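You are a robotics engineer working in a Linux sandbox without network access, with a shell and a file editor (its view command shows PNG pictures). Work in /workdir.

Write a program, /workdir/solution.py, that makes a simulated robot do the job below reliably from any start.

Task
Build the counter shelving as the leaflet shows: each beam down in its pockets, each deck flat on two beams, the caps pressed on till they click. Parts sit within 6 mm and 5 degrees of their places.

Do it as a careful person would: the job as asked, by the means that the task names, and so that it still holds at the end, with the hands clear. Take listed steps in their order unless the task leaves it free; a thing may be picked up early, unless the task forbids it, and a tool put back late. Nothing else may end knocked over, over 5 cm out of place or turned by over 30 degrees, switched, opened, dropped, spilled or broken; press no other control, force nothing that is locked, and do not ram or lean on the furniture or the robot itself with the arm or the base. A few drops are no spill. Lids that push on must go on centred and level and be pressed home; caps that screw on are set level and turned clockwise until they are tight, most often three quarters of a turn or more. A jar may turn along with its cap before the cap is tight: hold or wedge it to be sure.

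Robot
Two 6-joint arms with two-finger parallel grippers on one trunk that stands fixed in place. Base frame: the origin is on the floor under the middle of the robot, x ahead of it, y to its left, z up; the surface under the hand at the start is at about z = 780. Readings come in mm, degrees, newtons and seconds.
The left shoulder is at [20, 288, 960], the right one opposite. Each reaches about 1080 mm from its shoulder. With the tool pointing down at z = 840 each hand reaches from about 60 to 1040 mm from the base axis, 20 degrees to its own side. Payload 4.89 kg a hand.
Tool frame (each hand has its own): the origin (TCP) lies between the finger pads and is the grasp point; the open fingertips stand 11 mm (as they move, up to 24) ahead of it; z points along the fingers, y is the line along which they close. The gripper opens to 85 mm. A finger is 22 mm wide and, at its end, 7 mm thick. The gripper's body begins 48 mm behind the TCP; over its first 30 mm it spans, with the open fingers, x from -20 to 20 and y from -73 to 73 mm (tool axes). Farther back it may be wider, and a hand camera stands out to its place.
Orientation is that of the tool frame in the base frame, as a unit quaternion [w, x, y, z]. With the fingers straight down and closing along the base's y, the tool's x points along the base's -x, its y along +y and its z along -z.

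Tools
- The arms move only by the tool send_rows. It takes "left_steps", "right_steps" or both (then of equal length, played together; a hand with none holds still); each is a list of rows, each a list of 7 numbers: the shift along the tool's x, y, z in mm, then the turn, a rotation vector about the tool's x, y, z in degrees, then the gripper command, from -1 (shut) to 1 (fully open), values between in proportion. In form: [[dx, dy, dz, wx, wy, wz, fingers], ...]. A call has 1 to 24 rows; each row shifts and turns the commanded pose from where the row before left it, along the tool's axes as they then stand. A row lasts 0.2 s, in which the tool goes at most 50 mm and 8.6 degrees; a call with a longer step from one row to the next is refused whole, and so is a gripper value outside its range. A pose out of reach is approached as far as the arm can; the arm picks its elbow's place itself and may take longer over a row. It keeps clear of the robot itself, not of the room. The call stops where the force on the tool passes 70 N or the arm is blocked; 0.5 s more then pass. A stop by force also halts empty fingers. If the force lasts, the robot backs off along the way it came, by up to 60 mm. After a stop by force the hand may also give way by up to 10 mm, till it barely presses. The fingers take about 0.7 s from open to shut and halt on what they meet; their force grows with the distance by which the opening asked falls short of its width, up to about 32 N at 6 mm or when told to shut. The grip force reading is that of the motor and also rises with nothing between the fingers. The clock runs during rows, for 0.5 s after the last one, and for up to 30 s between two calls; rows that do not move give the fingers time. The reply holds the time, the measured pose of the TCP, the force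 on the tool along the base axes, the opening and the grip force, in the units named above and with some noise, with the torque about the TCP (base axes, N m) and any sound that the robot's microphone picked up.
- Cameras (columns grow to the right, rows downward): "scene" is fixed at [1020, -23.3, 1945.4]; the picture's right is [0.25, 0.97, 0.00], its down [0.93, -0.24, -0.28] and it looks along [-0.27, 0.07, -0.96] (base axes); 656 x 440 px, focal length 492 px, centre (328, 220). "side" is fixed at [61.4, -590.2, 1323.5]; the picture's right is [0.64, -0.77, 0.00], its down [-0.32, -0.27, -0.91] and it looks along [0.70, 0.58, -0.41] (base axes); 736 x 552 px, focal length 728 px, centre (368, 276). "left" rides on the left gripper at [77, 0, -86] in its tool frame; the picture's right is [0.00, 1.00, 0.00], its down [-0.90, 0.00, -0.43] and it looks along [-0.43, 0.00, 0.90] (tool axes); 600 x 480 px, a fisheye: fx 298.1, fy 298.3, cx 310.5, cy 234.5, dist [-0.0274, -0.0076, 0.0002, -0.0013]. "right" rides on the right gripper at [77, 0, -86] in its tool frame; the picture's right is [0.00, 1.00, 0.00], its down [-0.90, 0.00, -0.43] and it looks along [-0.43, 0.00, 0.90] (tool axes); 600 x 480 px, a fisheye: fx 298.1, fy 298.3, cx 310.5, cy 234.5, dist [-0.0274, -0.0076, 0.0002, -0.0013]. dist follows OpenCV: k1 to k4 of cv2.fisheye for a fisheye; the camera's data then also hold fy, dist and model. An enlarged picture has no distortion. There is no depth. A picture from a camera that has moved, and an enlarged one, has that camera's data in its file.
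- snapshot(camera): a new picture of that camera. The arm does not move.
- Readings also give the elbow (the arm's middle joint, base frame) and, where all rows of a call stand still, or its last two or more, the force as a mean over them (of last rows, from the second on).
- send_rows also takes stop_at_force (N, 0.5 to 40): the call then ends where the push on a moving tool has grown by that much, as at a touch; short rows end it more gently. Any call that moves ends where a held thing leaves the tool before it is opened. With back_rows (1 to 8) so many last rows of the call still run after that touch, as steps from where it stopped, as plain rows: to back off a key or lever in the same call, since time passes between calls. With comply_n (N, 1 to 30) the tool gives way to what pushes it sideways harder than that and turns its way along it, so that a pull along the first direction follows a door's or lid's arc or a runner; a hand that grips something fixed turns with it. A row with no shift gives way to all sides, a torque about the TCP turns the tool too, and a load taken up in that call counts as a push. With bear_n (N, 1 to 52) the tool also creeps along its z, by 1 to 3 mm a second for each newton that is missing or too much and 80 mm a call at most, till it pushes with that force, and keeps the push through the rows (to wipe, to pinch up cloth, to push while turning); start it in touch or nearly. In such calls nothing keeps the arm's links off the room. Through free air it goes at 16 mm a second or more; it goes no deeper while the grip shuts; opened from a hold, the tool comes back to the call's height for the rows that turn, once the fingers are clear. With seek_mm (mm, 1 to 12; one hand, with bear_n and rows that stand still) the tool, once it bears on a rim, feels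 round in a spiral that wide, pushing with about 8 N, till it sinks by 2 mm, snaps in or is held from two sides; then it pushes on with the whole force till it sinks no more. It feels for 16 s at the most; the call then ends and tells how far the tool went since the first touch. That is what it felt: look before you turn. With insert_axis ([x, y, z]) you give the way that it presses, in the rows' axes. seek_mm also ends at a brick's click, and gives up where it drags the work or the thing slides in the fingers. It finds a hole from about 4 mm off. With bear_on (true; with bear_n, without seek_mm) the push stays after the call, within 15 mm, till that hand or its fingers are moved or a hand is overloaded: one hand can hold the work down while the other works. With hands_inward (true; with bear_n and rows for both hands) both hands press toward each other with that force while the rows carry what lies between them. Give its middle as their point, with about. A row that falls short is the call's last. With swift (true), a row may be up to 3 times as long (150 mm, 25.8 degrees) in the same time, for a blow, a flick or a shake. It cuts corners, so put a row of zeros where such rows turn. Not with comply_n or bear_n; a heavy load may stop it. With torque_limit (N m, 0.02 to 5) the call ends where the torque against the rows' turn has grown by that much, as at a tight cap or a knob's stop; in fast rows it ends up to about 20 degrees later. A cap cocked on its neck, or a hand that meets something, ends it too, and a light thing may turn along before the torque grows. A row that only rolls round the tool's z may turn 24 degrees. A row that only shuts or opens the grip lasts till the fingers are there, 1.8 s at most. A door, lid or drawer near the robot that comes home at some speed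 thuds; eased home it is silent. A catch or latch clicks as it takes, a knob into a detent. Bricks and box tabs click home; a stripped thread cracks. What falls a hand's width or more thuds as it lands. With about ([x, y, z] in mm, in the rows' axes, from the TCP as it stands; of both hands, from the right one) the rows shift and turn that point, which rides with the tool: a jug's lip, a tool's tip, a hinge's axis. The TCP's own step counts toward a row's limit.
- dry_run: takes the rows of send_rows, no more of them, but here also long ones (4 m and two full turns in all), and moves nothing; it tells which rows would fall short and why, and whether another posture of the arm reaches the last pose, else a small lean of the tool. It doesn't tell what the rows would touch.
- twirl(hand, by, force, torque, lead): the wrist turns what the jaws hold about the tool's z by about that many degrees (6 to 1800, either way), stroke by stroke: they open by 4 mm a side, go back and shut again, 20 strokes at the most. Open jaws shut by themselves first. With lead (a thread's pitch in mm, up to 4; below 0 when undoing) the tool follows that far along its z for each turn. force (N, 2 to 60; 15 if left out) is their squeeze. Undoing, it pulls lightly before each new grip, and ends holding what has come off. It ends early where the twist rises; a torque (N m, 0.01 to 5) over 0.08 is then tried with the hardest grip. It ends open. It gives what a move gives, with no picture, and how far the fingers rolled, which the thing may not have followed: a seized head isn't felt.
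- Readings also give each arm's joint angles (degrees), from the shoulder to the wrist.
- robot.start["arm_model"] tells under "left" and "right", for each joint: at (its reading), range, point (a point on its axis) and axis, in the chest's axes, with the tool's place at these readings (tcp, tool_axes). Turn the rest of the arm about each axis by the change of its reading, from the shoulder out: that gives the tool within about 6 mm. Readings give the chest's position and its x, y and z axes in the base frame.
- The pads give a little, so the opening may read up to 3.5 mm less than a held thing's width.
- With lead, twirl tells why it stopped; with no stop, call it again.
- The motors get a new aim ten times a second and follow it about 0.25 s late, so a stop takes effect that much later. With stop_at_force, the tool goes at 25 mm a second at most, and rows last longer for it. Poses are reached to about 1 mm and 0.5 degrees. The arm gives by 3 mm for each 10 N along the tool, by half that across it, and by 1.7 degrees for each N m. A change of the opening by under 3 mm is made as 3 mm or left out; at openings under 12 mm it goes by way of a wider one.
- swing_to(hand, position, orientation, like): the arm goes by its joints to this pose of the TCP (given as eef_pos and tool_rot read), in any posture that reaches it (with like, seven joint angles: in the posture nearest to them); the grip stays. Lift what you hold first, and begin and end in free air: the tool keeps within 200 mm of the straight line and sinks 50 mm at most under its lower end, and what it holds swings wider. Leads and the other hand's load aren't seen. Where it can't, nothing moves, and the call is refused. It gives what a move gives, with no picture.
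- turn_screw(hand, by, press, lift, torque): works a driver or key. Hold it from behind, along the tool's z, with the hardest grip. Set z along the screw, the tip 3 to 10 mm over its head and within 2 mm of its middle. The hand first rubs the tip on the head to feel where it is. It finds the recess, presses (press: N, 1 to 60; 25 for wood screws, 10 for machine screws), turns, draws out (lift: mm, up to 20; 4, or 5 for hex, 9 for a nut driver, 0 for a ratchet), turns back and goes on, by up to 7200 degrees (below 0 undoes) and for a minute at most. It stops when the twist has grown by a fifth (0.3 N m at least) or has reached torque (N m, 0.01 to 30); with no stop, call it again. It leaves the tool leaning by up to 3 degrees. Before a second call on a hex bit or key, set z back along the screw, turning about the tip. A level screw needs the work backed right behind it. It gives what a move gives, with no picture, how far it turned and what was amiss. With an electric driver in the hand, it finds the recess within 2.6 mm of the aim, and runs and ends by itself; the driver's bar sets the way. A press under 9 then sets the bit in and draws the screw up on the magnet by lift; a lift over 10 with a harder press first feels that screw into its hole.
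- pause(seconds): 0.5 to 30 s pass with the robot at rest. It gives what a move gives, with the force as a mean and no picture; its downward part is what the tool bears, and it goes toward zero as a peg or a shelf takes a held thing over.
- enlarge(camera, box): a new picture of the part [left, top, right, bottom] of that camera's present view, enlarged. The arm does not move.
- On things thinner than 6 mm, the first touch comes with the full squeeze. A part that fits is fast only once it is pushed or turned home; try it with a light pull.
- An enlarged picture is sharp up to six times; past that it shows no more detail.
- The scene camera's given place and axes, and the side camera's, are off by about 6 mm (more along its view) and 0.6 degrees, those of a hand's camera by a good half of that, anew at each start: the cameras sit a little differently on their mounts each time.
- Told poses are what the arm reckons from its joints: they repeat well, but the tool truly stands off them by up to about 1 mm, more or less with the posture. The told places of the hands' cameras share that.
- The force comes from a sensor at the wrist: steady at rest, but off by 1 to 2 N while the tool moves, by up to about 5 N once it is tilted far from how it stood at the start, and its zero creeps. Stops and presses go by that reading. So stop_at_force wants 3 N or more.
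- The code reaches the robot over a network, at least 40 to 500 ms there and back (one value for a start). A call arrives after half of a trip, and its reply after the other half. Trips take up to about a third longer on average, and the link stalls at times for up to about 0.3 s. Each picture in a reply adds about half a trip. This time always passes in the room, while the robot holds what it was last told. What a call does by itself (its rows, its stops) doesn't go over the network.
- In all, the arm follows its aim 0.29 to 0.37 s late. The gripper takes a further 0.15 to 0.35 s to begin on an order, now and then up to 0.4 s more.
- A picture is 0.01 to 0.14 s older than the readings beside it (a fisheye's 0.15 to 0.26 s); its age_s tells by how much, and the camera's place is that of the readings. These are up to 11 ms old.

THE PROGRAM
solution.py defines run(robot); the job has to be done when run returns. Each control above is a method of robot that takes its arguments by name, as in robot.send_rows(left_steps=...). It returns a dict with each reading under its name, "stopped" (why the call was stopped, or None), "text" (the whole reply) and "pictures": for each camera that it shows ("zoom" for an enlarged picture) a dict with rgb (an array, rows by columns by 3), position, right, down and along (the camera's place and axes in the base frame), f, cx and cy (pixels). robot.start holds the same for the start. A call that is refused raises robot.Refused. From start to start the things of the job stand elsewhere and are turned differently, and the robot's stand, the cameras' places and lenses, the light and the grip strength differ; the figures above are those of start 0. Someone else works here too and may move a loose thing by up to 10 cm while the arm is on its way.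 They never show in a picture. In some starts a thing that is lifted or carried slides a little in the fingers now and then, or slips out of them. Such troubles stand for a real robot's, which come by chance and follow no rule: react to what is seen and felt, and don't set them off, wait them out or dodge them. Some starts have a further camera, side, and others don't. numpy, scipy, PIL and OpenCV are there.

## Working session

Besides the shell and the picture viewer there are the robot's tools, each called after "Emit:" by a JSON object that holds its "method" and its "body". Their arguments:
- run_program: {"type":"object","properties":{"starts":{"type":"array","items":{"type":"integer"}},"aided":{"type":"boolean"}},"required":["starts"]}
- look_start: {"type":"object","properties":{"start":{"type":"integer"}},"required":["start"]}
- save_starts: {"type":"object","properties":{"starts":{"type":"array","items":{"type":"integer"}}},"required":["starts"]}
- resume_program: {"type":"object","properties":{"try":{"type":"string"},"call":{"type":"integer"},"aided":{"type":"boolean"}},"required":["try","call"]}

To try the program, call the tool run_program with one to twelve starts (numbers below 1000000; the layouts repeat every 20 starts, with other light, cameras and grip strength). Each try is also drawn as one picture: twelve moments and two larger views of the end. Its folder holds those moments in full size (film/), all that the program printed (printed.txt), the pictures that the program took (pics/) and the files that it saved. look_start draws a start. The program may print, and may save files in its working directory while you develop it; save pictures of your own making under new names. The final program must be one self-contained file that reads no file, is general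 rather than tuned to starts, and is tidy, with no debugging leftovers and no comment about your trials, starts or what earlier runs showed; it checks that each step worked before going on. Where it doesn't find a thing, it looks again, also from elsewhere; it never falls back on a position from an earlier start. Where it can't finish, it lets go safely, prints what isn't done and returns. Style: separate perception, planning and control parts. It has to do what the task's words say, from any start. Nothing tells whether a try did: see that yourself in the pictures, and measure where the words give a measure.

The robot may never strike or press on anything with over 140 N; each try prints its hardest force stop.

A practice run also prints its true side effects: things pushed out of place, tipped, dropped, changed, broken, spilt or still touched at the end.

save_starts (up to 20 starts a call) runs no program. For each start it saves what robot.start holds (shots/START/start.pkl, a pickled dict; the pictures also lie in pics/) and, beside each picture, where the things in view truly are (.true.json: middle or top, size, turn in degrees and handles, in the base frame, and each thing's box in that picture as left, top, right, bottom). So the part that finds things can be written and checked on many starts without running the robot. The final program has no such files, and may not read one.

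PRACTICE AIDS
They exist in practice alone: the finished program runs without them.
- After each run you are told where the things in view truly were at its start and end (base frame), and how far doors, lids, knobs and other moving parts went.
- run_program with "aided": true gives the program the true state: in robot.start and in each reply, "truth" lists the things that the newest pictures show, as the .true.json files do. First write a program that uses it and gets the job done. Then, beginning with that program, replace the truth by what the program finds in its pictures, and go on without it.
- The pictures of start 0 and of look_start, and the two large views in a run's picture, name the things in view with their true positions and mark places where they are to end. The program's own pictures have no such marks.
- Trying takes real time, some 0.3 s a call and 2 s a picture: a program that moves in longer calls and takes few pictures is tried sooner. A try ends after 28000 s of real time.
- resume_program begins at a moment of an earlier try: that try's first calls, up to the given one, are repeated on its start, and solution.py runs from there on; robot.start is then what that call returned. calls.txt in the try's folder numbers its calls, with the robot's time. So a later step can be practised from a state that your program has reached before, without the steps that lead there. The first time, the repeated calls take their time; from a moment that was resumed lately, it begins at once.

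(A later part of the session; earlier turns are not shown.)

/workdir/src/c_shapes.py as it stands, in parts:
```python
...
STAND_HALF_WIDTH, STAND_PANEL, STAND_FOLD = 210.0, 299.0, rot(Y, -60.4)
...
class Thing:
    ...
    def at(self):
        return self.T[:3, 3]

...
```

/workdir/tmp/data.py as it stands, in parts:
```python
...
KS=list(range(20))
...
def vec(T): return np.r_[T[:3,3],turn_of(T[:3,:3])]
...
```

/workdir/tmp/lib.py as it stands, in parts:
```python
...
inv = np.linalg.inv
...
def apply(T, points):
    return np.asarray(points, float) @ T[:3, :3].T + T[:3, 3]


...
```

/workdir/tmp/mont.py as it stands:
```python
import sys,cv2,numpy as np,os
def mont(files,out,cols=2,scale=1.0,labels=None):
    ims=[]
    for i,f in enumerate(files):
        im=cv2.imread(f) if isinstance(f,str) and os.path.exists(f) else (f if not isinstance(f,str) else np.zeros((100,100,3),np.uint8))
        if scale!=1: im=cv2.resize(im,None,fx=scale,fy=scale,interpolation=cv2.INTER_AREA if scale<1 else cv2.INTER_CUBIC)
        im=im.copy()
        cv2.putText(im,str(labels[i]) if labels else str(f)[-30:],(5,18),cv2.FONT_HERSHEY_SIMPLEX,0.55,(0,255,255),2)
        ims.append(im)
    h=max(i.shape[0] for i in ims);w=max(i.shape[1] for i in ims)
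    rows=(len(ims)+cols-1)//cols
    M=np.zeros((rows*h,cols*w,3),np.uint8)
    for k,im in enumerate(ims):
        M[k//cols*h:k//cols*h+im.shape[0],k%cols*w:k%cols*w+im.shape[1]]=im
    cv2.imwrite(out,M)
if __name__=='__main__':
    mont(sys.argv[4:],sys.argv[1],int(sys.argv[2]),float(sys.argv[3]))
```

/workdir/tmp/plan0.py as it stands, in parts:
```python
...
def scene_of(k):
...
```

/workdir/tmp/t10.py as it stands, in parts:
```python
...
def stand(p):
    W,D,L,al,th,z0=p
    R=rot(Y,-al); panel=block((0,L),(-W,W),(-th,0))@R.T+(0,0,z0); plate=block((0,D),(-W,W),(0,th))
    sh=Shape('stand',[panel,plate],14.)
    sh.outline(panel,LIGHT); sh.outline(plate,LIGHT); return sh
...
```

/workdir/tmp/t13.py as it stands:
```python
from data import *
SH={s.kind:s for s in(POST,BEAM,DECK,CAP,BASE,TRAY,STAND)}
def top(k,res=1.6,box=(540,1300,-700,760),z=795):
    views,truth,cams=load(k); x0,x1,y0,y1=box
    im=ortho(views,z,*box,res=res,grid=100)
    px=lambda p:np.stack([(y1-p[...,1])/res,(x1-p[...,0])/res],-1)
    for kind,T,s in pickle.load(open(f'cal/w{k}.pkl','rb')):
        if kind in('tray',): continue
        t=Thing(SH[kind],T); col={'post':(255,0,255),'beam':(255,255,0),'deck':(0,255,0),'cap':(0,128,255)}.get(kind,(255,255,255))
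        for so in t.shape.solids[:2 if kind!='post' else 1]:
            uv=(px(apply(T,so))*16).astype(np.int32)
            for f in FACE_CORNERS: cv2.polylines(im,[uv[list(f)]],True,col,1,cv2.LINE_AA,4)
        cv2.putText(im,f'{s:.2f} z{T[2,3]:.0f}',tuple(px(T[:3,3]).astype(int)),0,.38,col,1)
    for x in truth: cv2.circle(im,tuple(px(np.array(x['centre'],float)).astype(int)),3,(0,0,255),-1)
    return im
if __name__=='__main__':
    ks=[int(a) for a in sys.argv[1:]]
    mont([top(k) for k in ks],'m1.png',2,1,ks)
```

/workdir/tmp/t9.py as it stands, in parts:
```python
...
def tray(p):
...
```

View /workdir/tmp/m1.png

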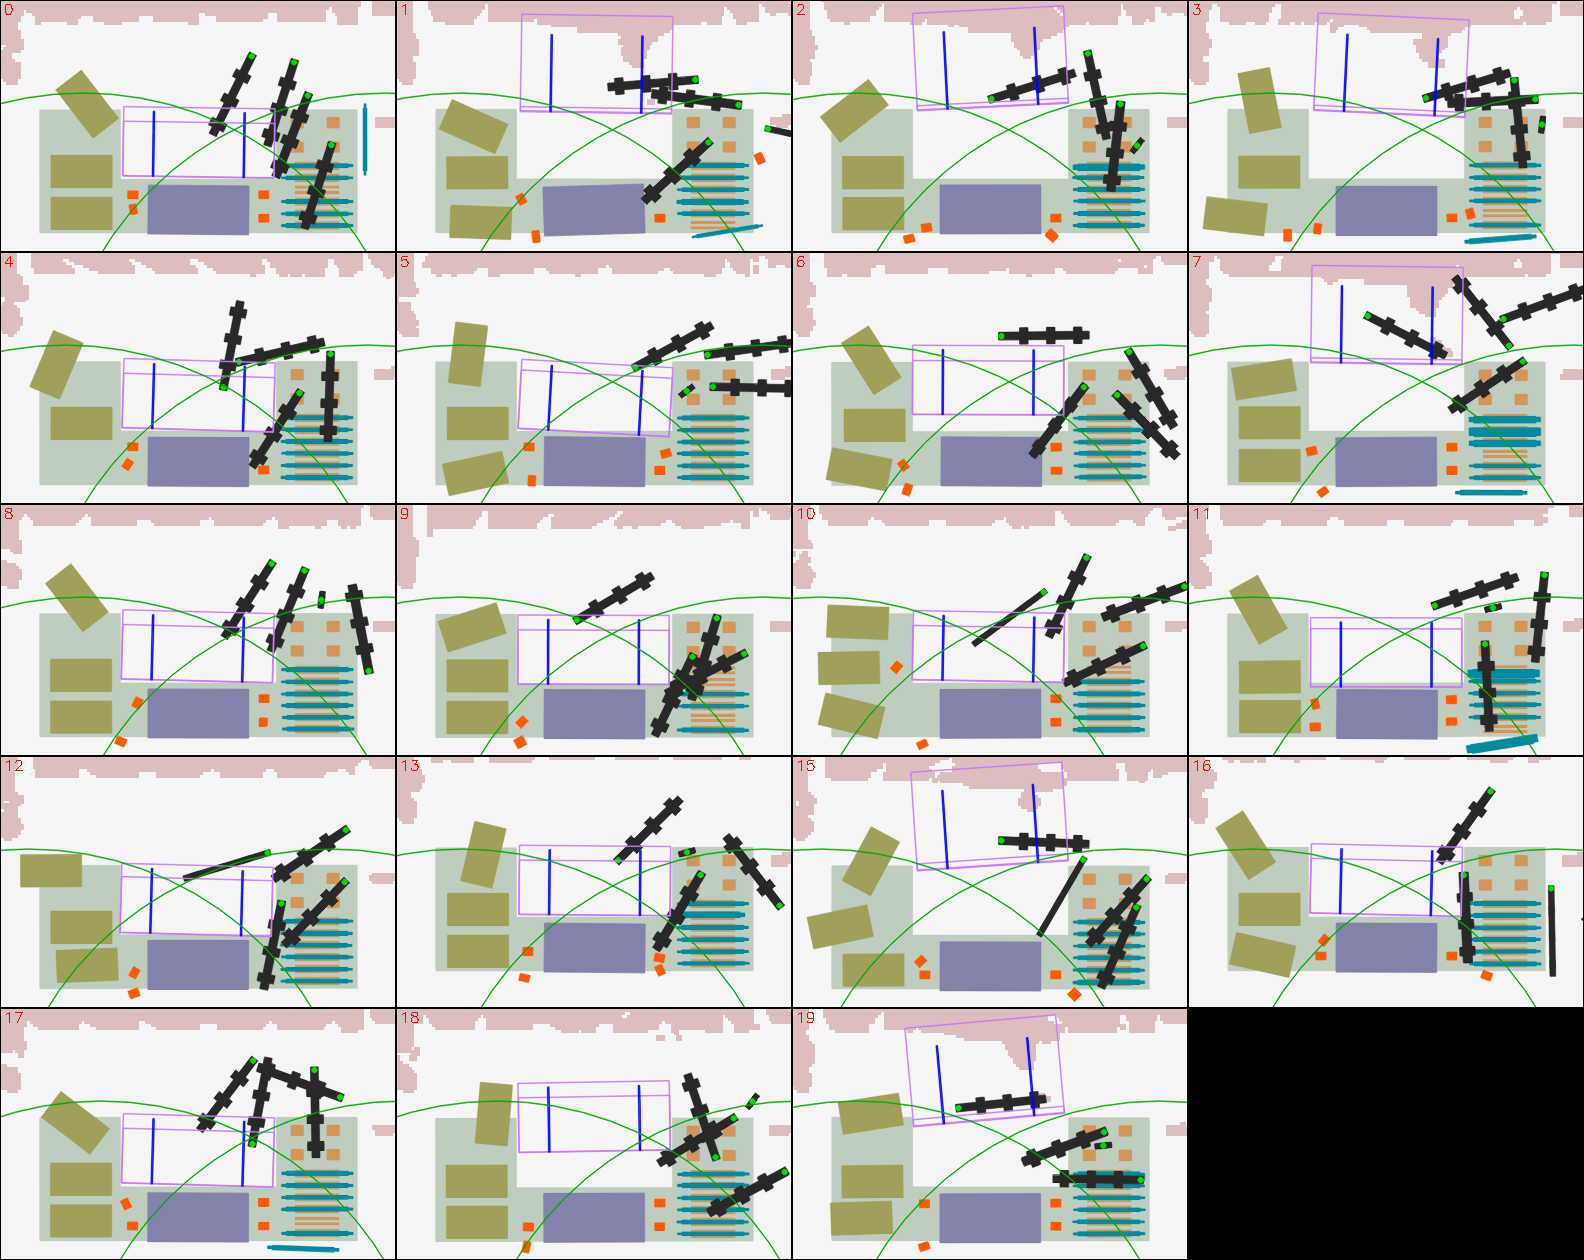

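```bash
cd /workdir/tmp && export OMP_NUM_THREADS=1 && cat > t21.py <<'EOF'
from plan0 import *
for k in KS:
    if k==14: continue
    sc=scene_of(k); L=inv(sc.tray.T)@sc.stand.T
    tent=abs(L[2,0])>.5
    pts=apply(L,[(192,-210,0),(192,210,0)]); top=apply(L,np.array([(299,-210,0),(299,210,0)])@STAND_FOLD.T)
    print(k,'tray',sc.tray.at[:2].round(),vec(L).round(1), *( (pts.round(),top.round()) if tent else ()),sep=' ') if not tent else print(k,'TENT tray',sc.tray.at[:2].round(),'plate edge',pts.round().tolist(),'top',top.round().tolist())
EOF
python3 t21.py | cut -c1-190; cd ..; python3 tmp/mont.py tmp/m1.png 3 0.8 $(ls runs/010_start19/pics/*zoom.png | sed -n '4,5p') $(ls runs/009_start7/pics/*zoom.png | sed -n '5p')
```

```text
0 tray [658.  99.] [92.5  0.4 -3.4  0.   0.3 -0.9]
1 TENT tray [658.  50.] plate edge [[277.0, -214.0, -5.0], [284.0, 206.0, -6.0]] top [[535.0, -218.0, 52.0], [541.0, 202.0, 51.0]]
2 TENT tray [658.  50.] plate edge [[307.0, -216.0, -6.0], [286.0, 204.0, -5.0]] top [[564.0, -203.0, 52.0], [543.0, 216.0, 52.0]]
3 TENT tray [659. 100.] plate edge [[267.0, -218.0, -6.0], [287.0, 202.0, -6.0]] top [[524.0, -230.0, 52.0], [544.0, 190.0, 52.0]]
4 tray [658.  49.] [89.5  2.4 -3.2  0.   0.2 -1.7]
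5 tray [658.  50.] [82.3  2.6  5.7  0.1  2.7 -3.2]
6 tray [657.  52.] [132.9   6.6  -1.7   0.   -0.2  -0.3]
7 TENT tray [657.  99.] plate edge [[282.0, -209.0, -5.0], [287.0, 211.0, -6.0]] top [[539.0, -213.0, 52.0], [545.0, 207.0, 52.0]]
8 tray [658. 102.] [92.1  4.6 -4.   0.1  0.2 -1.5]
9 tray [656.  49.] [84.1  3.  -3.  -0.   0.1 -0.2]
10 tray [658. -51.] [91.9  7.4 -2.9 -0.1  0.1 -1.1]
11 tray [658.  51.] [75.   0.9  5.9  0.   2.5 -0.2]
12 tray [659. -52.] [86.8  8.   0.   0.   1.  -1.6]
13 tray [708.  51.] [91.9 -0.1 -1.9 -0.   0.1 -0.5]
15 TENT tray [657. -50.] plate edge [[310.0, -215.0, -6.0], [281.0, 204.0, -7.0]] top [[565.0, -197.0, 59.0], [536.0, 222.0, 58.0]]
16 tray [708.  50.] [92.8  3.  -3.4  0.1  0.3 -1.3]
17 tray [659. 149.] [91.4  3.9 -3.2  0.1  0.3 -1.6]
18 tray [656. 149.] [187.3  -0.8  -3.6   0.2   0.3   0.9]
19 TENT tray [658.  49.] plate edge [[308.0, -203.0, -7.0], [269.0, 215.0, -6.0]] top [[562.0, -180.0, 58.0], [524.0, 238.0, 59.0]]
```

View /workdir/tmp/m1.png

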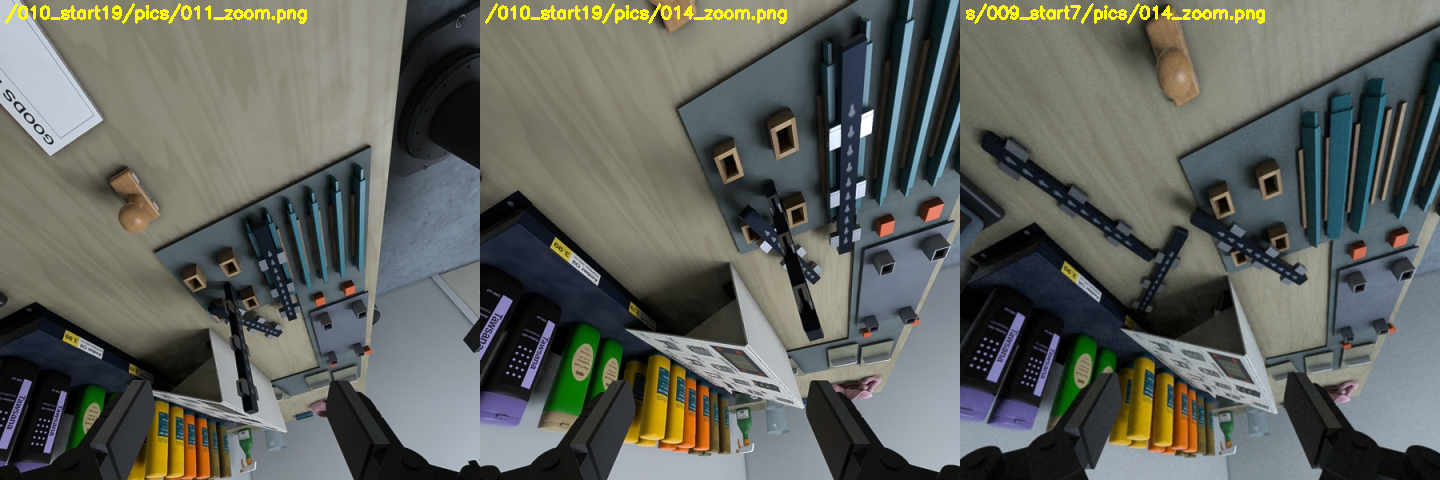

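```bash
cd /workdir; ls src tmp runs | head -150; wc -l src/*
```

```text
runs:
002_start0
003_start7
005_start0
006_start0
007_start0
007_start19
008_start0
008_start7
009_start0
009_start1
009_start2
009_start3
009_start4
009_start5
009_start6
009_start7
009_start8
009_start9
010_start10
010_start11
010_start12
010_start13
010_start14
010_start15
010_start16
010_start17
010_start18
010_start19
011_start0
012_start0
013_start0
014_start0
015_start18
016_start18
017_start18
018_start18
019_start18
020_start18
021_start18
022_start18
023_start18
024_start18
025_start18

src:
a_geometry.py
b_kinematics.py
c_shapes.py
d_camera.py
e_fit.py
f_find.py
g_paths.py
h_plans.py
i_views.py
k_arm.py
m_watch.py
n_handle.py
p_job.py

tmp:
ba0.py
ba1.py
build.sh
cal
chk.py
data.py
dev.py
e1.py
e2.py
e3.py
e4.py
e5.py
e6.py
e7.py
epi.pkl
exp_base.py
kin0.py
lib.py
lib.sh
m1.png
m2.png
m3.png
m_007_start0.png
m_007_start19.png
mont.py
plan0.py
show.sh
t1.py
t10.py
t11.py
t12.py
t13.py
t14.py
t15.py
t16.py
t17.py
t18.py
t19.py
t2.py
t20.py
t21.py
t3.py
t4.py
t5.py
t6.py
t7.py
t8.py
t9.py
top.py
v1.py
v2.py
v3.py
v4.py
x.sh
    72 src/a_geometry.py
    66 src/b_kinematics.py
   344 src/c_shapes.py
   113 src/d_camera.py
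   181 src/e_fit.py
   307 src/f_find.py
   139 src/g_paths.py
   303 src/h_plans.py
    53 src/i_views.py
   146 src/k_arm.py
   173 src/m_watch.py
   102 src/n_handle.py
    49 src/p_job.py
  2048 total
```

```bash
cd /workdir; cat src/a_geometry.py src/b_kinematics.py src/c_shapes.py
```

```text
import copy
import functools
import itertools
import math

import cv2
import numpy as np
from scipy import ndimage, optimize, sparse, spatial
from scipy.spatial.transform import Rotation

X, Y, Z = np.eye(3)
inv = np.linalg.inv


def unit(v):
    v = np.asarray(v, float)
    return v / max(np.linalg.norm(v), 1e-12)


def rot(axis, degrees):
    return rot_vec(unit(axis) * degrees)


def rot_vec(degrees):
    return cv2.Rodrigues(np.radians(np.asarray(degrees, float)))[0]


def turn_of(matrix):
    """Rotation vector of a matrix, in degrees."""
    return np.degrees(Rotation.from_matrix(matrix).as_rotvec())


def angle_between(a, b):
    return math.degrees(math.acos(np.clip(np.dot(unit(a), unit(b)), -1, 1)))


def pose(position=(0, 0, 0), rotation=None):
    T = np.eye(4)
    T[:3, 3] = position
    if rotation is not None:
        T[:3, :3] = rotation
    return T


def apply(T, points):
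    return np.asarray(points, float) @ T[:3, :3].T + T[:3, 3]


def shifted(T, shift):
    return pose(T[:3, 3] + shift, T[:3, :3])


def axes_zy(z, y):
    """Rotation whose z is given and whose y lies nearest to the given one."""
    z = unit(z)
    x = unit(np.cross(y, z))
    return np.column_stack([x, np.cross(z, x), z])


def blend(A, B, t):
    turn = turn_of(A[:3, :3].T @ B[:3, :3])
    return pose(A[:3, 3] + t * (B[:3, 3] - A[:3, 3]), A[:3, :3] @ rot_vec(t * turn))


def gap(A, B):
    """Distance in mm and angle in degrees between two poses."""
    cosine = (np.trace(A[:3, :3].T @ B[:3, :3]) - 1) / 2
    return float(np.linalg.norm(A[:3, 3] - B[:3, 3])), math.degrees(math.acos(np.clip(cosine, -1, 1)))


def wrap(degrees):
    return (degrees + 180.0) % 360.0 - 180.0


# ---------------------------------------------------------------- arm kinematics

class Kinematics:
    """Closed-form model of one arm. The left arm is the right one's mirror image."""

    UPPER, FORE, OFFSET, WRIST, HAND = 425.0, 392.0, 134.0, 100.0, 242.0
    LOW = np.array([-168.0, -93.0, 6.0, -63.0, -167.0, -172.0])
    HIGH = np.array([168.0, 110.0, 161.0, 270.0, 167.0, 172.0])

    def __init__(self, side, start):
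        self.flip = np.array([1.0, 1.0 if side == "right" else -1.0, 1.0])
        self.base = (np.array(start["arm_model"][side]["point"][0]) + start["chest position"]) * self.flip

    def chain(self, q):
        """Tool pose, and the joint points with the directions n (pitch axes) and k (wrist link)."""
        a, b, c, d, e, f = np.radians(q)
        u, n = np.array([math.cos(a), math.sin(a), 0.0]), np.array([-math.sin(a), math.cos(a), 0.0])
        t = b + c - d + math.pi / 2
        elbow = self.base + self.UPPER * (math.sin(b) * u + math.cos(b) * Z)
        wrist = elbow + self.FORE * (math.sin(b + c) * u + math.cos(b + c) * Z)
        k = math.sin(t) * u + math.cos(t) * Z
        across = math.cos(t) * u - math.sin(t) * Z
        flange = wrist + self.OFFSET * n + self.WRIST * k
        z = math.cos(e) * n + math.sin(e) * across
        side = math.cos(e) * across - math.sin(e) * n
        x, y = -math.cos(f) * k - math.sin(f) * side, math.sin(f) * k - math.cos(f) * side
        m = self.flip
        T = pose((flange + self.HAND * z) * m, np.column_stack([x * m, y * m * m[1], z * m]))
        return T, [v * m for v in (self.base, elbow, wrist, flange, n, k)]

    def forward(self, q):
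        return self.chain(q)[0]

    def inverse(self, T):
        """The joint angles (up to two wrist postures) that reach a tool pose."""
        m = self.flip
        p, x, z = T[:3, 3] * m, T[:3, 0] * m, T[:3, 2] * m
        dx, dy, dz = p - self.HAND * z - self.base
        if dx * dx + dy * dy < (self.OFFSET + 20) ** 2:
            return []
        r = math.sqrt(dx * dx + dy * dy - self.OFFSET ** 2)
        a = math.atan2(dy, dx) - math.atan2(self.OFFSET, r)
        u, n = np.array([math.cos(a), math.sin(a), 0.0]), np.array([-math.sin(a), math.cos(a), 0.0])
        found = []
        for sign in (1.0, -1.0):
            e = sign * math.acos(np.clip(z @ n, -1, 1))
            t = math.atan2(-z[2] * sign, (z @ u) * sign)
            ru, rz = r - self.WRIST * math.sin(t), dz - self.WRIST * math.cos(t)
            cosine = (ru * ru + rz * rz - self.UPPER ** 2 - self.FORE ** 2) / (2 * self.UPPER * self.FORE)
            if abs(cosine) > 1:
                continue
            c = math.acos(cosine)
            b = math.atan2(ru, rz) - math.atan2(self.FORE * math.sin(c), self.UPPER + self.FORE * cosine)
            k = math.sin(t) * u + math.cos(t) * Z
            side = math.cos(e) * (math.cos(t) * u - math.sin(t) * Z) - math.sin(e) * n
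            q = np.degrees([a, b, c, b + c + math.pi / 2 - t, e, math.atan2(-x @ side, -x @ k)])
            q[3] = (q[3] + 76.5) % 360 - 76.5
            if np.all(q >= self.LOW) and np.all(q <= self.HIGH):
                found.append(q)
        return found

    def nearest(self, T, q):
        """The solution that the arm slides into from the posture q, or None."""
        return next((s for s in self.inverse(T) if s[4] * q[4] > 0), None)


# ---------------------------------------------------------------- shapes (mm)

CORNER_SIGNS = np.array(list(itertools.product((-1, 1), repeat=3)), float)
FACE_CORNERS = [(0, 1, 3, 2), (4, 6, 7, 5), (0, 4, 5, 1), (2, 3, 7, 6), (0, 2, 6, 4), (1, 5, 7, 3)]

# What sets a surface off from its surroundings, as weights on log red, green and blue.
ANY = np.zeros(3)
LIGHT = np.ones(3) / 3
DARK = -LIGHT
TEAL = np.array([-1.0, 0.5, 0.5])
ORANGE = np.array([1.0, -0.5, -0.5]) * 0.6


def block(x, y, z):
    return np.array(list(itertools.product(sorted(x), sorted(y), sorted(z))), float)


def box(half_x, half_y, z):
    return block((-half_x, half_x), (-half_y, half_y), z)


def padded(points, margin):
    return (np.reshape(points, (-1, 1, 3)) + margin * CORNER_SIGNS).reshape(-1, 3)


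def tapered(half_low, half_high, z):
    corners = box(1, 1, z)
    corners[0::2, :2] *= half_low
    corners[1::2, :2] *= half_high
    return corners


def planes_of(corners):
    """Outward planes (normal, offset) of a six-sided piece."""
    faces = corners[FACE_CORNERS]
    normals = np.cross(faces[:, 2] - faces[:, 0], faces[:, 3] - faces[:, 1])
    normals /= np.linalg.norm(normals, axis=1, keepdims=True)
    middles = faces.mean(1)
    normals *= np.sign(((middles - corners.mean(0)) * normals).sum(1))[:, None]
    return np.column_stack([normals, (normals * middles).sum(1)])


def fill(corners, radius):
    """Spheres (x, y, z, r) that stand in for a box."""
    low, high = corners.min(0), corners.max(0)
    radius = min(radius, (high - low).min() / 2)
    rows = [np.linspace(a + radius, b - radius, 1 + math.ceil((b - a - 2 * radius) / max(1.2 * radius, 4.5) - 0.01))
            for a, b in zip(low, high)]
    return np.array([[*p, radius] for p in itertools.product(*rows)])


class Shape:
    """A rigid thing: solid pieces, and points on the edges that show in pictures.

    An edge point has a place, a tangent, the normals of its two faces, the way out of the
    surface and the surface's contrast. Outline points show only where one face is turned away."""

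    def __init__(self, kind, solids, spacing=6.0, symmetries=None):
        self.kind, self.solids, self.spacing = kind, np.array(solids), spacing
        self.planes = np.array([planes_of(c) for c in solids])
        self.symmetries = [pose(rotation=R) for R in symmetries or (np.eye(3), rot(Z, 180))]
        self.edges = np.zeros((0, 20))
        self.spheres, self.coloured = np.zeros((0, 4)), slice(None)

    def line(self, a, b, face, other, out, contrast, outline, detail=0.0):
        a, b = np.asarray(a, float), np.asarray(b, float)
        count = max(1, round(np.linalg.norm(b - a) / self.spacing))
        rows = [[*(a + (b - a) * (i + 0.5) / count), *unit(b - a), *face, *other, *unit(out), *contrast, outline, detail]
                for i in range(count)]
        self.edges = np.vstack([self.edges, rows])

    def outline(self, corners, contrast, shortest=3.5, without=(), creases=False):
        normals = planes_of(corners)[:, :3]
        for i, j in itertools.combinations(range(6), 2):
            ends = corners[sorted(set(FACE_CORNERS[i]) & set(FACE_CORNERS[j]))]
            if len(ends) == 2 and np.linalg.norm(ends[1] - ends[0]) >= shortest and not {i, j} & set(without):
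                self.line(*ends, normals[i], normals[j], normals[i] + normals[j], contrast, True)
                if creases:
                    self.line(*ends, normals[i], normals[j], normals[i] + normals[j], ANY, False)

    def patch(self, points, normal, contrast, detail=0.0, closed=True, hole=False):
        """The border of a flat patch; detail is its least size, for views too coarse to show it."""
        points = np.asarray(points, float)
        for a, b in list(zip(points, np.roll(points, -1, 0)))[:None if closed else -1]:
            out = np.cross(b - a, normal)
            out *= np.sign(out @ (a - points.mean(0))) * (-1 if hole else 1)
            self.line(a, b, normal, normal, out, contrast, False, detail)


POST_LENGTH, POCKET_FLOOR, POCKET_HEIGHT, LEVEL_PITCH = 250.0, 62.0, 18.0, 75.0
SOCKET_X, SOCKET_Y, SOCKET_DEPTH, PLATE_THICKNESS, MAT_THICKNESS = 40.0, 110.0, 34.0, 8.0, 8.0
BEAM_HEIGHT, DECK_CLEAT, CAP_HEIGHT, CAP_ROOF = 22.0, 7.0, 18.0, 5.5


def post_shape():
    """Origin in the middle, z toward the top end, x toward the pockets."""
    pockets = [block((10 * s, 22 * s), (-6, 6), (-67 + LEVEL_PITCH * k, -45 + LEVEL_PITCH * k))
               for k in range(3) for s in (-1, 1)]
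    shape = Shape("post", [box(10, 7, (-125, 125))] + pockets, 7.0)
    shape.outline(box(10, 7, (-122.5, 122.5)), DARK, without=(4, 5))
    shape.outline(tapered((9, 6), (10, 7), (-125, -122.5)), DARK)
    shape.outline(tapered((10, 7), (9, 6), (122.5, 125)), DARK)
    for pocket in pockets:
        shape.outline(pocket, ANY)
    for side, k in itertools.product((-1, 1), range(10)):
        z, y = -73.0 + 19 * k, 7.0 * side
        head = [(3.5 * math.sin(a), y, z - 3.5 * math.cos(a)) for a in np.radians([45, 135, 225, 315])]
        shape.patch(np.array(head) * [1.29, 1, 1.29] - [0, 0, 0.29 * z], side * Y, LIGHT, 5.0, closed=False)
        shape.line((-1.5, y, z - 7.6), (1.5, y, z - 7.6), side * Y, side * Y, -Z, LIGHT, False, 3.0)
    shape.spheres = np.vstack([fill(shape.solids[0], 7)] + [fill(p, 6) for p in pockets])
    shape.coloured = np.abs(shape.spheres[:, 0]) < 10
    return shape


def bar_shape():
    """A post's long edges alone."""
    shape = Shape("post", [box(10, 7, (-125, 125))], 12.0)
    shape.outline(box(10, 7, (-108, 108)), DARK, without=(4, 5))
    return shape


def beam_shape():
    """Origin in the middle, x along the beam, z up. The end tabs are flush with the underside."""
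    tabs = [block((85.5 * s, 98.5 * s), (-1.5, 1.5), (-11, 8)) for s in (-1, 1)]
    shape = Shape("beam", [box(85.5, 4, (-11, 11))] + tabs, 5.0)
    shape.outline(box(85.4, 3.85, (-10.85, 10.85)), TEAL, without=(0, 1), creases=True)
    for s, tab in zip((-1, 1), tabs):
        shape.outline(block((86 * s, 98.4 * s), (-1.4, 1.4), (-10.5, 8)), TEAL, 2.0, without=((1 - s) // 2,))
    shape.spheres = np.vstack([fill(shape.solids[0], 4)] + [fill(t, 1.5) for t in tabs])
    return shape


def deck_shape():
    """Origin in the middle of the plate's underside, x along the deck, z up."""
    plate, handle, cleats = box(84, 44, (0, 4)), box(2.5, 38, (4, 30)), box(70, 35, (-DECK_CLEAT, 0))
    shape = Shape("deck", [plate, handle, cleats], 7.0)
    shape.patch(plate[[1, 3, 7, 5]], Z, ANY)
    for s in (-1, 1):
        shape.line((2.4 * s, -32, 30), (2.4 * s, 32, 30), Z, Z, s * X, LIGHT, False)
        shape.line((2.5 * s, -38, 4), (2.5 * s, 38, 4), s * X, s * X, -Z, ANY, False)
    shape.spheres = np.vstack([fill(box(84, 44, (-2, 6)), 4), fill(handle, 2.5)])
    shape.coloured = shape.spheres[:, 2] > 26
    return shape


def cap_shape():
    """Origin in the middle, x along the long side, z toward the closed top."""
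    shape = Shape("cap", [box(13, 10, (-9, 9))], 3.5)
    shape.outline(box(12.9, 9.9, (-9, 8.8)), ORANGE)
    shape.spheres = fill(shape.solids[0], 5)
    return shape


def base_shape():
    """Origin in the middle of the plate's top, y along the shelving."""
    plate = box(67.3, 139.2, (-PLATE_THICKNESS, 0))
    sockets = [box(10.9, 13.9, (0, SOCKET_DEPTH)) + (SOCKET_X * i, SOCKET_Y * j, 0) for i in (-1, 1) for j in (-1, 1)]
    shape = Shape("base", [plate] + sockets, 5.0)
    for socket in sockets:
        middle = socket[1::2].mean(0)
        shape.patch(socket[[1, 3, 7, 5]], Z, LIGHT)
        shape.patch(box(9.3, 12.3, (0, 0))[[1, 3, 7, 5]] + middle, Z, LIGHT, 2.0, hole=True)
        shape.outline(socket, DARK, without=(5,))
    shape.spacing = 15.0
    shape.patch(plate[[1, 3, 7, 5]], Z, ANY)
    return shape


def tray_shape():
    """The U-shaped mat with its beam rails and post holders. Origin on its top, under the base."""
    front, bay, back, inner, outer = -62.0, 85.0, 278.0, 217.7, 440.0
    mats = [block((front, back), (s * inner, s * outer), (-MAT_THICKNESS, 0)) for s in (-1, 1)]
    mats.append(block((front, bay), (-inner, inner), (-MAT_THICKNESS, 0)))
    rails = [box(2, 60, (0, 8)) + (-42.5 + 33.06 * k + s * 7.3, -329.5, 0) for k in range(6) for s in (-1, 1)]
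    holders = [box(13.5, 16.3, (0, 30)) + (x, y, 0) for x in (175, 242.5) for y in (-274.3, -374.2)]
    shape = Shape("tray", mats + rails + holders, 23.0, [np.eye(3)])
    rim = [(front, -outer), (back, -outer), (back, -inner), (bay, -inner), (bay, inner), (back, inner), (back, outer), (front, outer)]
    for a, b in zip(rim, rim[1:] + rim[:1]):
        out = unit(np.cross((*np.subtract(b, a), 0), Z))
        for z, face in ((0, Z), (-MAT_THICKNESS, -Z)):
            shape.line((*a, z), (*b, z), face, out, out, 0.8 * TEAL + 0.3 * DARK, True)
    shape.spacing = 7.0
    for holder in holders:
        shape.outline(holder, ORANGE)
    return shape


STAND_HALF_WIDTH, STAND_PANEL, STAND_FOLD = 210.0, 299.0, rot(Y, -60.4)


def stand_shape():
    """The leaflet's stand. Origin in the middle of its fold, x along its foot plate."""
    panel = block((0, STAND_PANEL), (-STAND_HALF_WIDTH, STAND_HALF_WIDTH), (-3, 0)) @ STAND_FOLD.T + 2.5 * Z
    plate = block((0, 192), (-STAND_HALF_WIDTH, STAND_HALF_WIDTH), (-1, 3))
    gusset = np.array([(x, y, z) for pair in (((0, 0), (120, 208)), ((180, 0), (123, 208))) for y in (-1.5, 1.5) for x, z in pair])
    shape = Shape("stand", [panel, plate, gusset + 126 * Y, gusset - 126 * Y], 14.0, [np.eye(3)])
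    shape.outline(panel, LIGHT)
    shape.outline(plate, LIGHT)
    return shape


POST, BAR, BEAM, DECK, CAP = post_shape(), bar_shape(), beam_shape(), deck_shape(), cap_shape()
BASE, TRAY, STAND = base_shape(), tray_shape(), stand_shape()
MATS, FITTINGS = Shape("mats", TRAY.solids[:3]), Shape("fittings", TRAY.solids[3:])

MAX_OPENING = 85.0
CAMERA_MOUNT = pose((77, 0, -86), np.column_stack([Y, (-0.9027, 0, -0.4303), (-0.4303, 0, 0.9027)]))


def fingertip(opening):
    """How far the fingertips stand ahead of the TCP."""
    return 24.5 - 57.0 + math.sqrt(57.0 ** 2 - (opening / 2 - 5.2) ** 2) + 0.5 * opening / MAX_OPENING


def hand_blocks(opening):
    """The gripper's pieces, each with the radius of the spheres that fill it."""
    half, tip = opening / 2, fingertip(opening)
    elbow, elbow_z = 61 + 12 * math.sin(opening / MAX_OPENING * math.pi / 2), -61 - 0.3 * opening
    pieces = [(box(20, 42, (-100, -47)), 14), (block((-55, -30), (-17, 17), (-119, -81)), 12),
              (block((64, 97), (-15, 15), (-115, -82)), 14), (block((37, 68), (-6, 6), (-124, -102)), 6)]
    for s in (-1, 1):
        middle = (half + 29 + elbow) / 2
        pieces += [(block((-11, 11), (s * half, s * (half + 6.6)), (tip - 37.5, tip)), 3.3),
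                   (block((-7.5, 7.5), (s * (half + 5), s * (half + 12.5)), (tip - 40, tip - 6)), 3.8),
                   (block((-19, 19), (s * (half + 1), s * (half + 30)), (tip - 54, tip - 38)), 8),
                   (block((-15, 15), (s * (middle - 18), s * (middle + 4)), (elbow_z + 6, tip - 50)), 9),
                   (block((-15, 15), (s * 40, s * elbow), (elbow_z - 12, elbow_z + 12)), 10)]
    return pieces


@functools.lru_cache(None)
def hand_spheres(opening):
    body = [[0, 0, z, 39.0] for z in np.linspace(-125, -262, 8)] + [[0, 0, -108, 30.0]]
    return np.vstack([fill(c, r) for c, r in hand_blocks(opening)] + [body])


@functools.lru_cache(None)
def hand_shape(opening):
    """The gripper as something that hides things in pictures."""
    links = [block((-20, 20), (s * 6, s * (opening / 2 + 10)), (-50, fingertip(opening) - 38)) for s in (-1, 1)]
    return Shape("hand", [c for c, _ in hand_blocks(opening)] + links + [box(39, 39, (-300, -100))])


def finger_shape():
    """The edges of the wide open pads that the hand's own camera sees."""
    shape = Shape("fingers", [box(1, 1, (-60, -58))], 1.5)
    half, tip, back = 42.6, 11.1, -26.35
    for s in (-1, 1):
        rubber, inner, outer = s * half, s * (half + 1.31), s * (half + 6.43)
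        for a, b, face, out, contrast in (
                ((11, inner, back + 2), (11, inner, back + 29), X, -s * Y, LIGHT),
                ((11, outer, back + 2), (11, outer, back + 20), X, s * Y, LIGHT),
                ((7, inner + 0.5 * s, back), (7, inner + 3.5 * s, back), -Z, -X, LIGHT),
                ((7.5, inner, back), (10.7, inner, back), -Z, -s * Y, LIGHT),
                ((-11.1, rubber, back + 3), (-11.1, rubber, back + 28), -s * Y, -X, DARK),
                ((-6, rubber, tip), (6, rubber, tip), -s * Y, Z, DARK)):
            shape.line(a, b, face, face, out, contrast, False)
    return shape


class Thing:
    """A shape at a pose in the base frame."""

    def __init__(self, shape, T, score=1.0, support=0.0):
        self.shape, self.T, self.score, self.support, self.merit = shape, T, score, support, score

    @property
    def at(self):
        return self.T[:3, 3]

    def planes(self):
        normals = self.shape.planes[..., :3] @ self.T[:3, :3].T
        return np.concatenate([normals, self.shape.planes[..., 3:] + (normals @ self.at)[..., None]], -1)

    def corners(self):
        return apply(self.T, self.shape.solids.reshape(-1, 3))

    def spheres(self):
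        return moved(self.T, self.shape.spheres)


def joined(things):
    """Several things as a rigid one, in the frame of the first."""
    offsets = [inv(things[0].T) @ thing.T for thing in things]
    shape = Shape("shelving", np.concatenate([apply(T, thing.shape.solids) for T, thing in zip(offsets, things)]))
    for T, thing in zip(offsets, things):
        edges = thing.shape.edges.copy()
        edges[:, :15] = (edges[:, :15].reshape(-1, 3) @ T[:3, :3].T).reshape(-1, 15)
        edges[:, :3] += T[:3, 3]
        shape.edges = np.vstack([shape.edges, edges])
    return Thing(shape, things[0].T)


def moved(T, spheres):
    return np.column_stack([apply(T, spheres[:, :3]), spheres[:, 3]])


class Solids:
    """Things merged for distance and line-of-sight questions."""

    def __init__(self, things, clutter=None):
        self.clutter = clutter
        self.planes = np.concatenate([t.planes() for t in things]) if things else np.zeros((0, 6, 4))

    @staticmethod
    def distances(planes, points):
        d = (points @ planes[..., :3].reshape(-1, 3).T - planes[..., 3].ravel()).reshape(len(points), -1, 6)
        outside = np.maximum(d, 0)
        return np.sqrt(np.einsum("ijk,ijk->ij", outside, outside)) + np.minimum(d.max(2), 0)

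    def near(self, points, reach):
        middle = (points.min(0) + points.max(0)) / 2
        reach += np.linalg.norm(points - middle, axis=1).max()
        return self.planes[self.distances(self.planes, middle[None])[0] < reach] if len(self.planes) else self.planes

    def clearance(self, spheres, enough=30.0):
        """Least distance between the spheres and the solids, counted up to enough."""
        enough = min(enough, self.clutter.clearance(spheres)) if self.clutter else enough
        planes = self.near(spheres[:, :3], spheres[:, 3].max() + max(enough, 0))
        if not len(planes):
            return enough
        return min(enough, float((self.distances(planes, spheres[:, :3]).min(1) - spheres[:, 3]).min()))

    def gaps(self, spheres):
        """Distance of each sphere from the solids, counted up to 30."""
        planes = self.near(spheres[:, :3], 45.0)
        return self.distances(planes, spheres[:, :3]).min(1) - spheres[:, 3] if len(planes) else np.full(len(spheres), 30.0)

    def entry(self, eye, rays, skin=0.0):
        """At what multiple of each ray it first enters a solid that is shrunk by skin; infinite if never."""
        if not len(self.planes) or not len(rays):
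            return np.full(len(rays), np.inf)
        normals = self.planes[..., :3].reshape(-1, 3)
        rate = rays @ normals.T
        rate[np.abs(rate) < 1e-9] = 1e-9
        t = (self.planes[..., 3].ravel() - skin - normals @ eye) / rate
        enter = np.where(rate < 0, t, 0).reshape(len(rays), -1, 6).max(2)
        leave = np.where(rate > 0, t, np.inf).reshape(len(rays), -1, 6).min(2)
        return np.where((enter > 0) & (enter < leave), enter, np.inf).min(1)

    def hide(self, eye, points):
        return self.entry(eye, points - eye, 0.4) < 1
```

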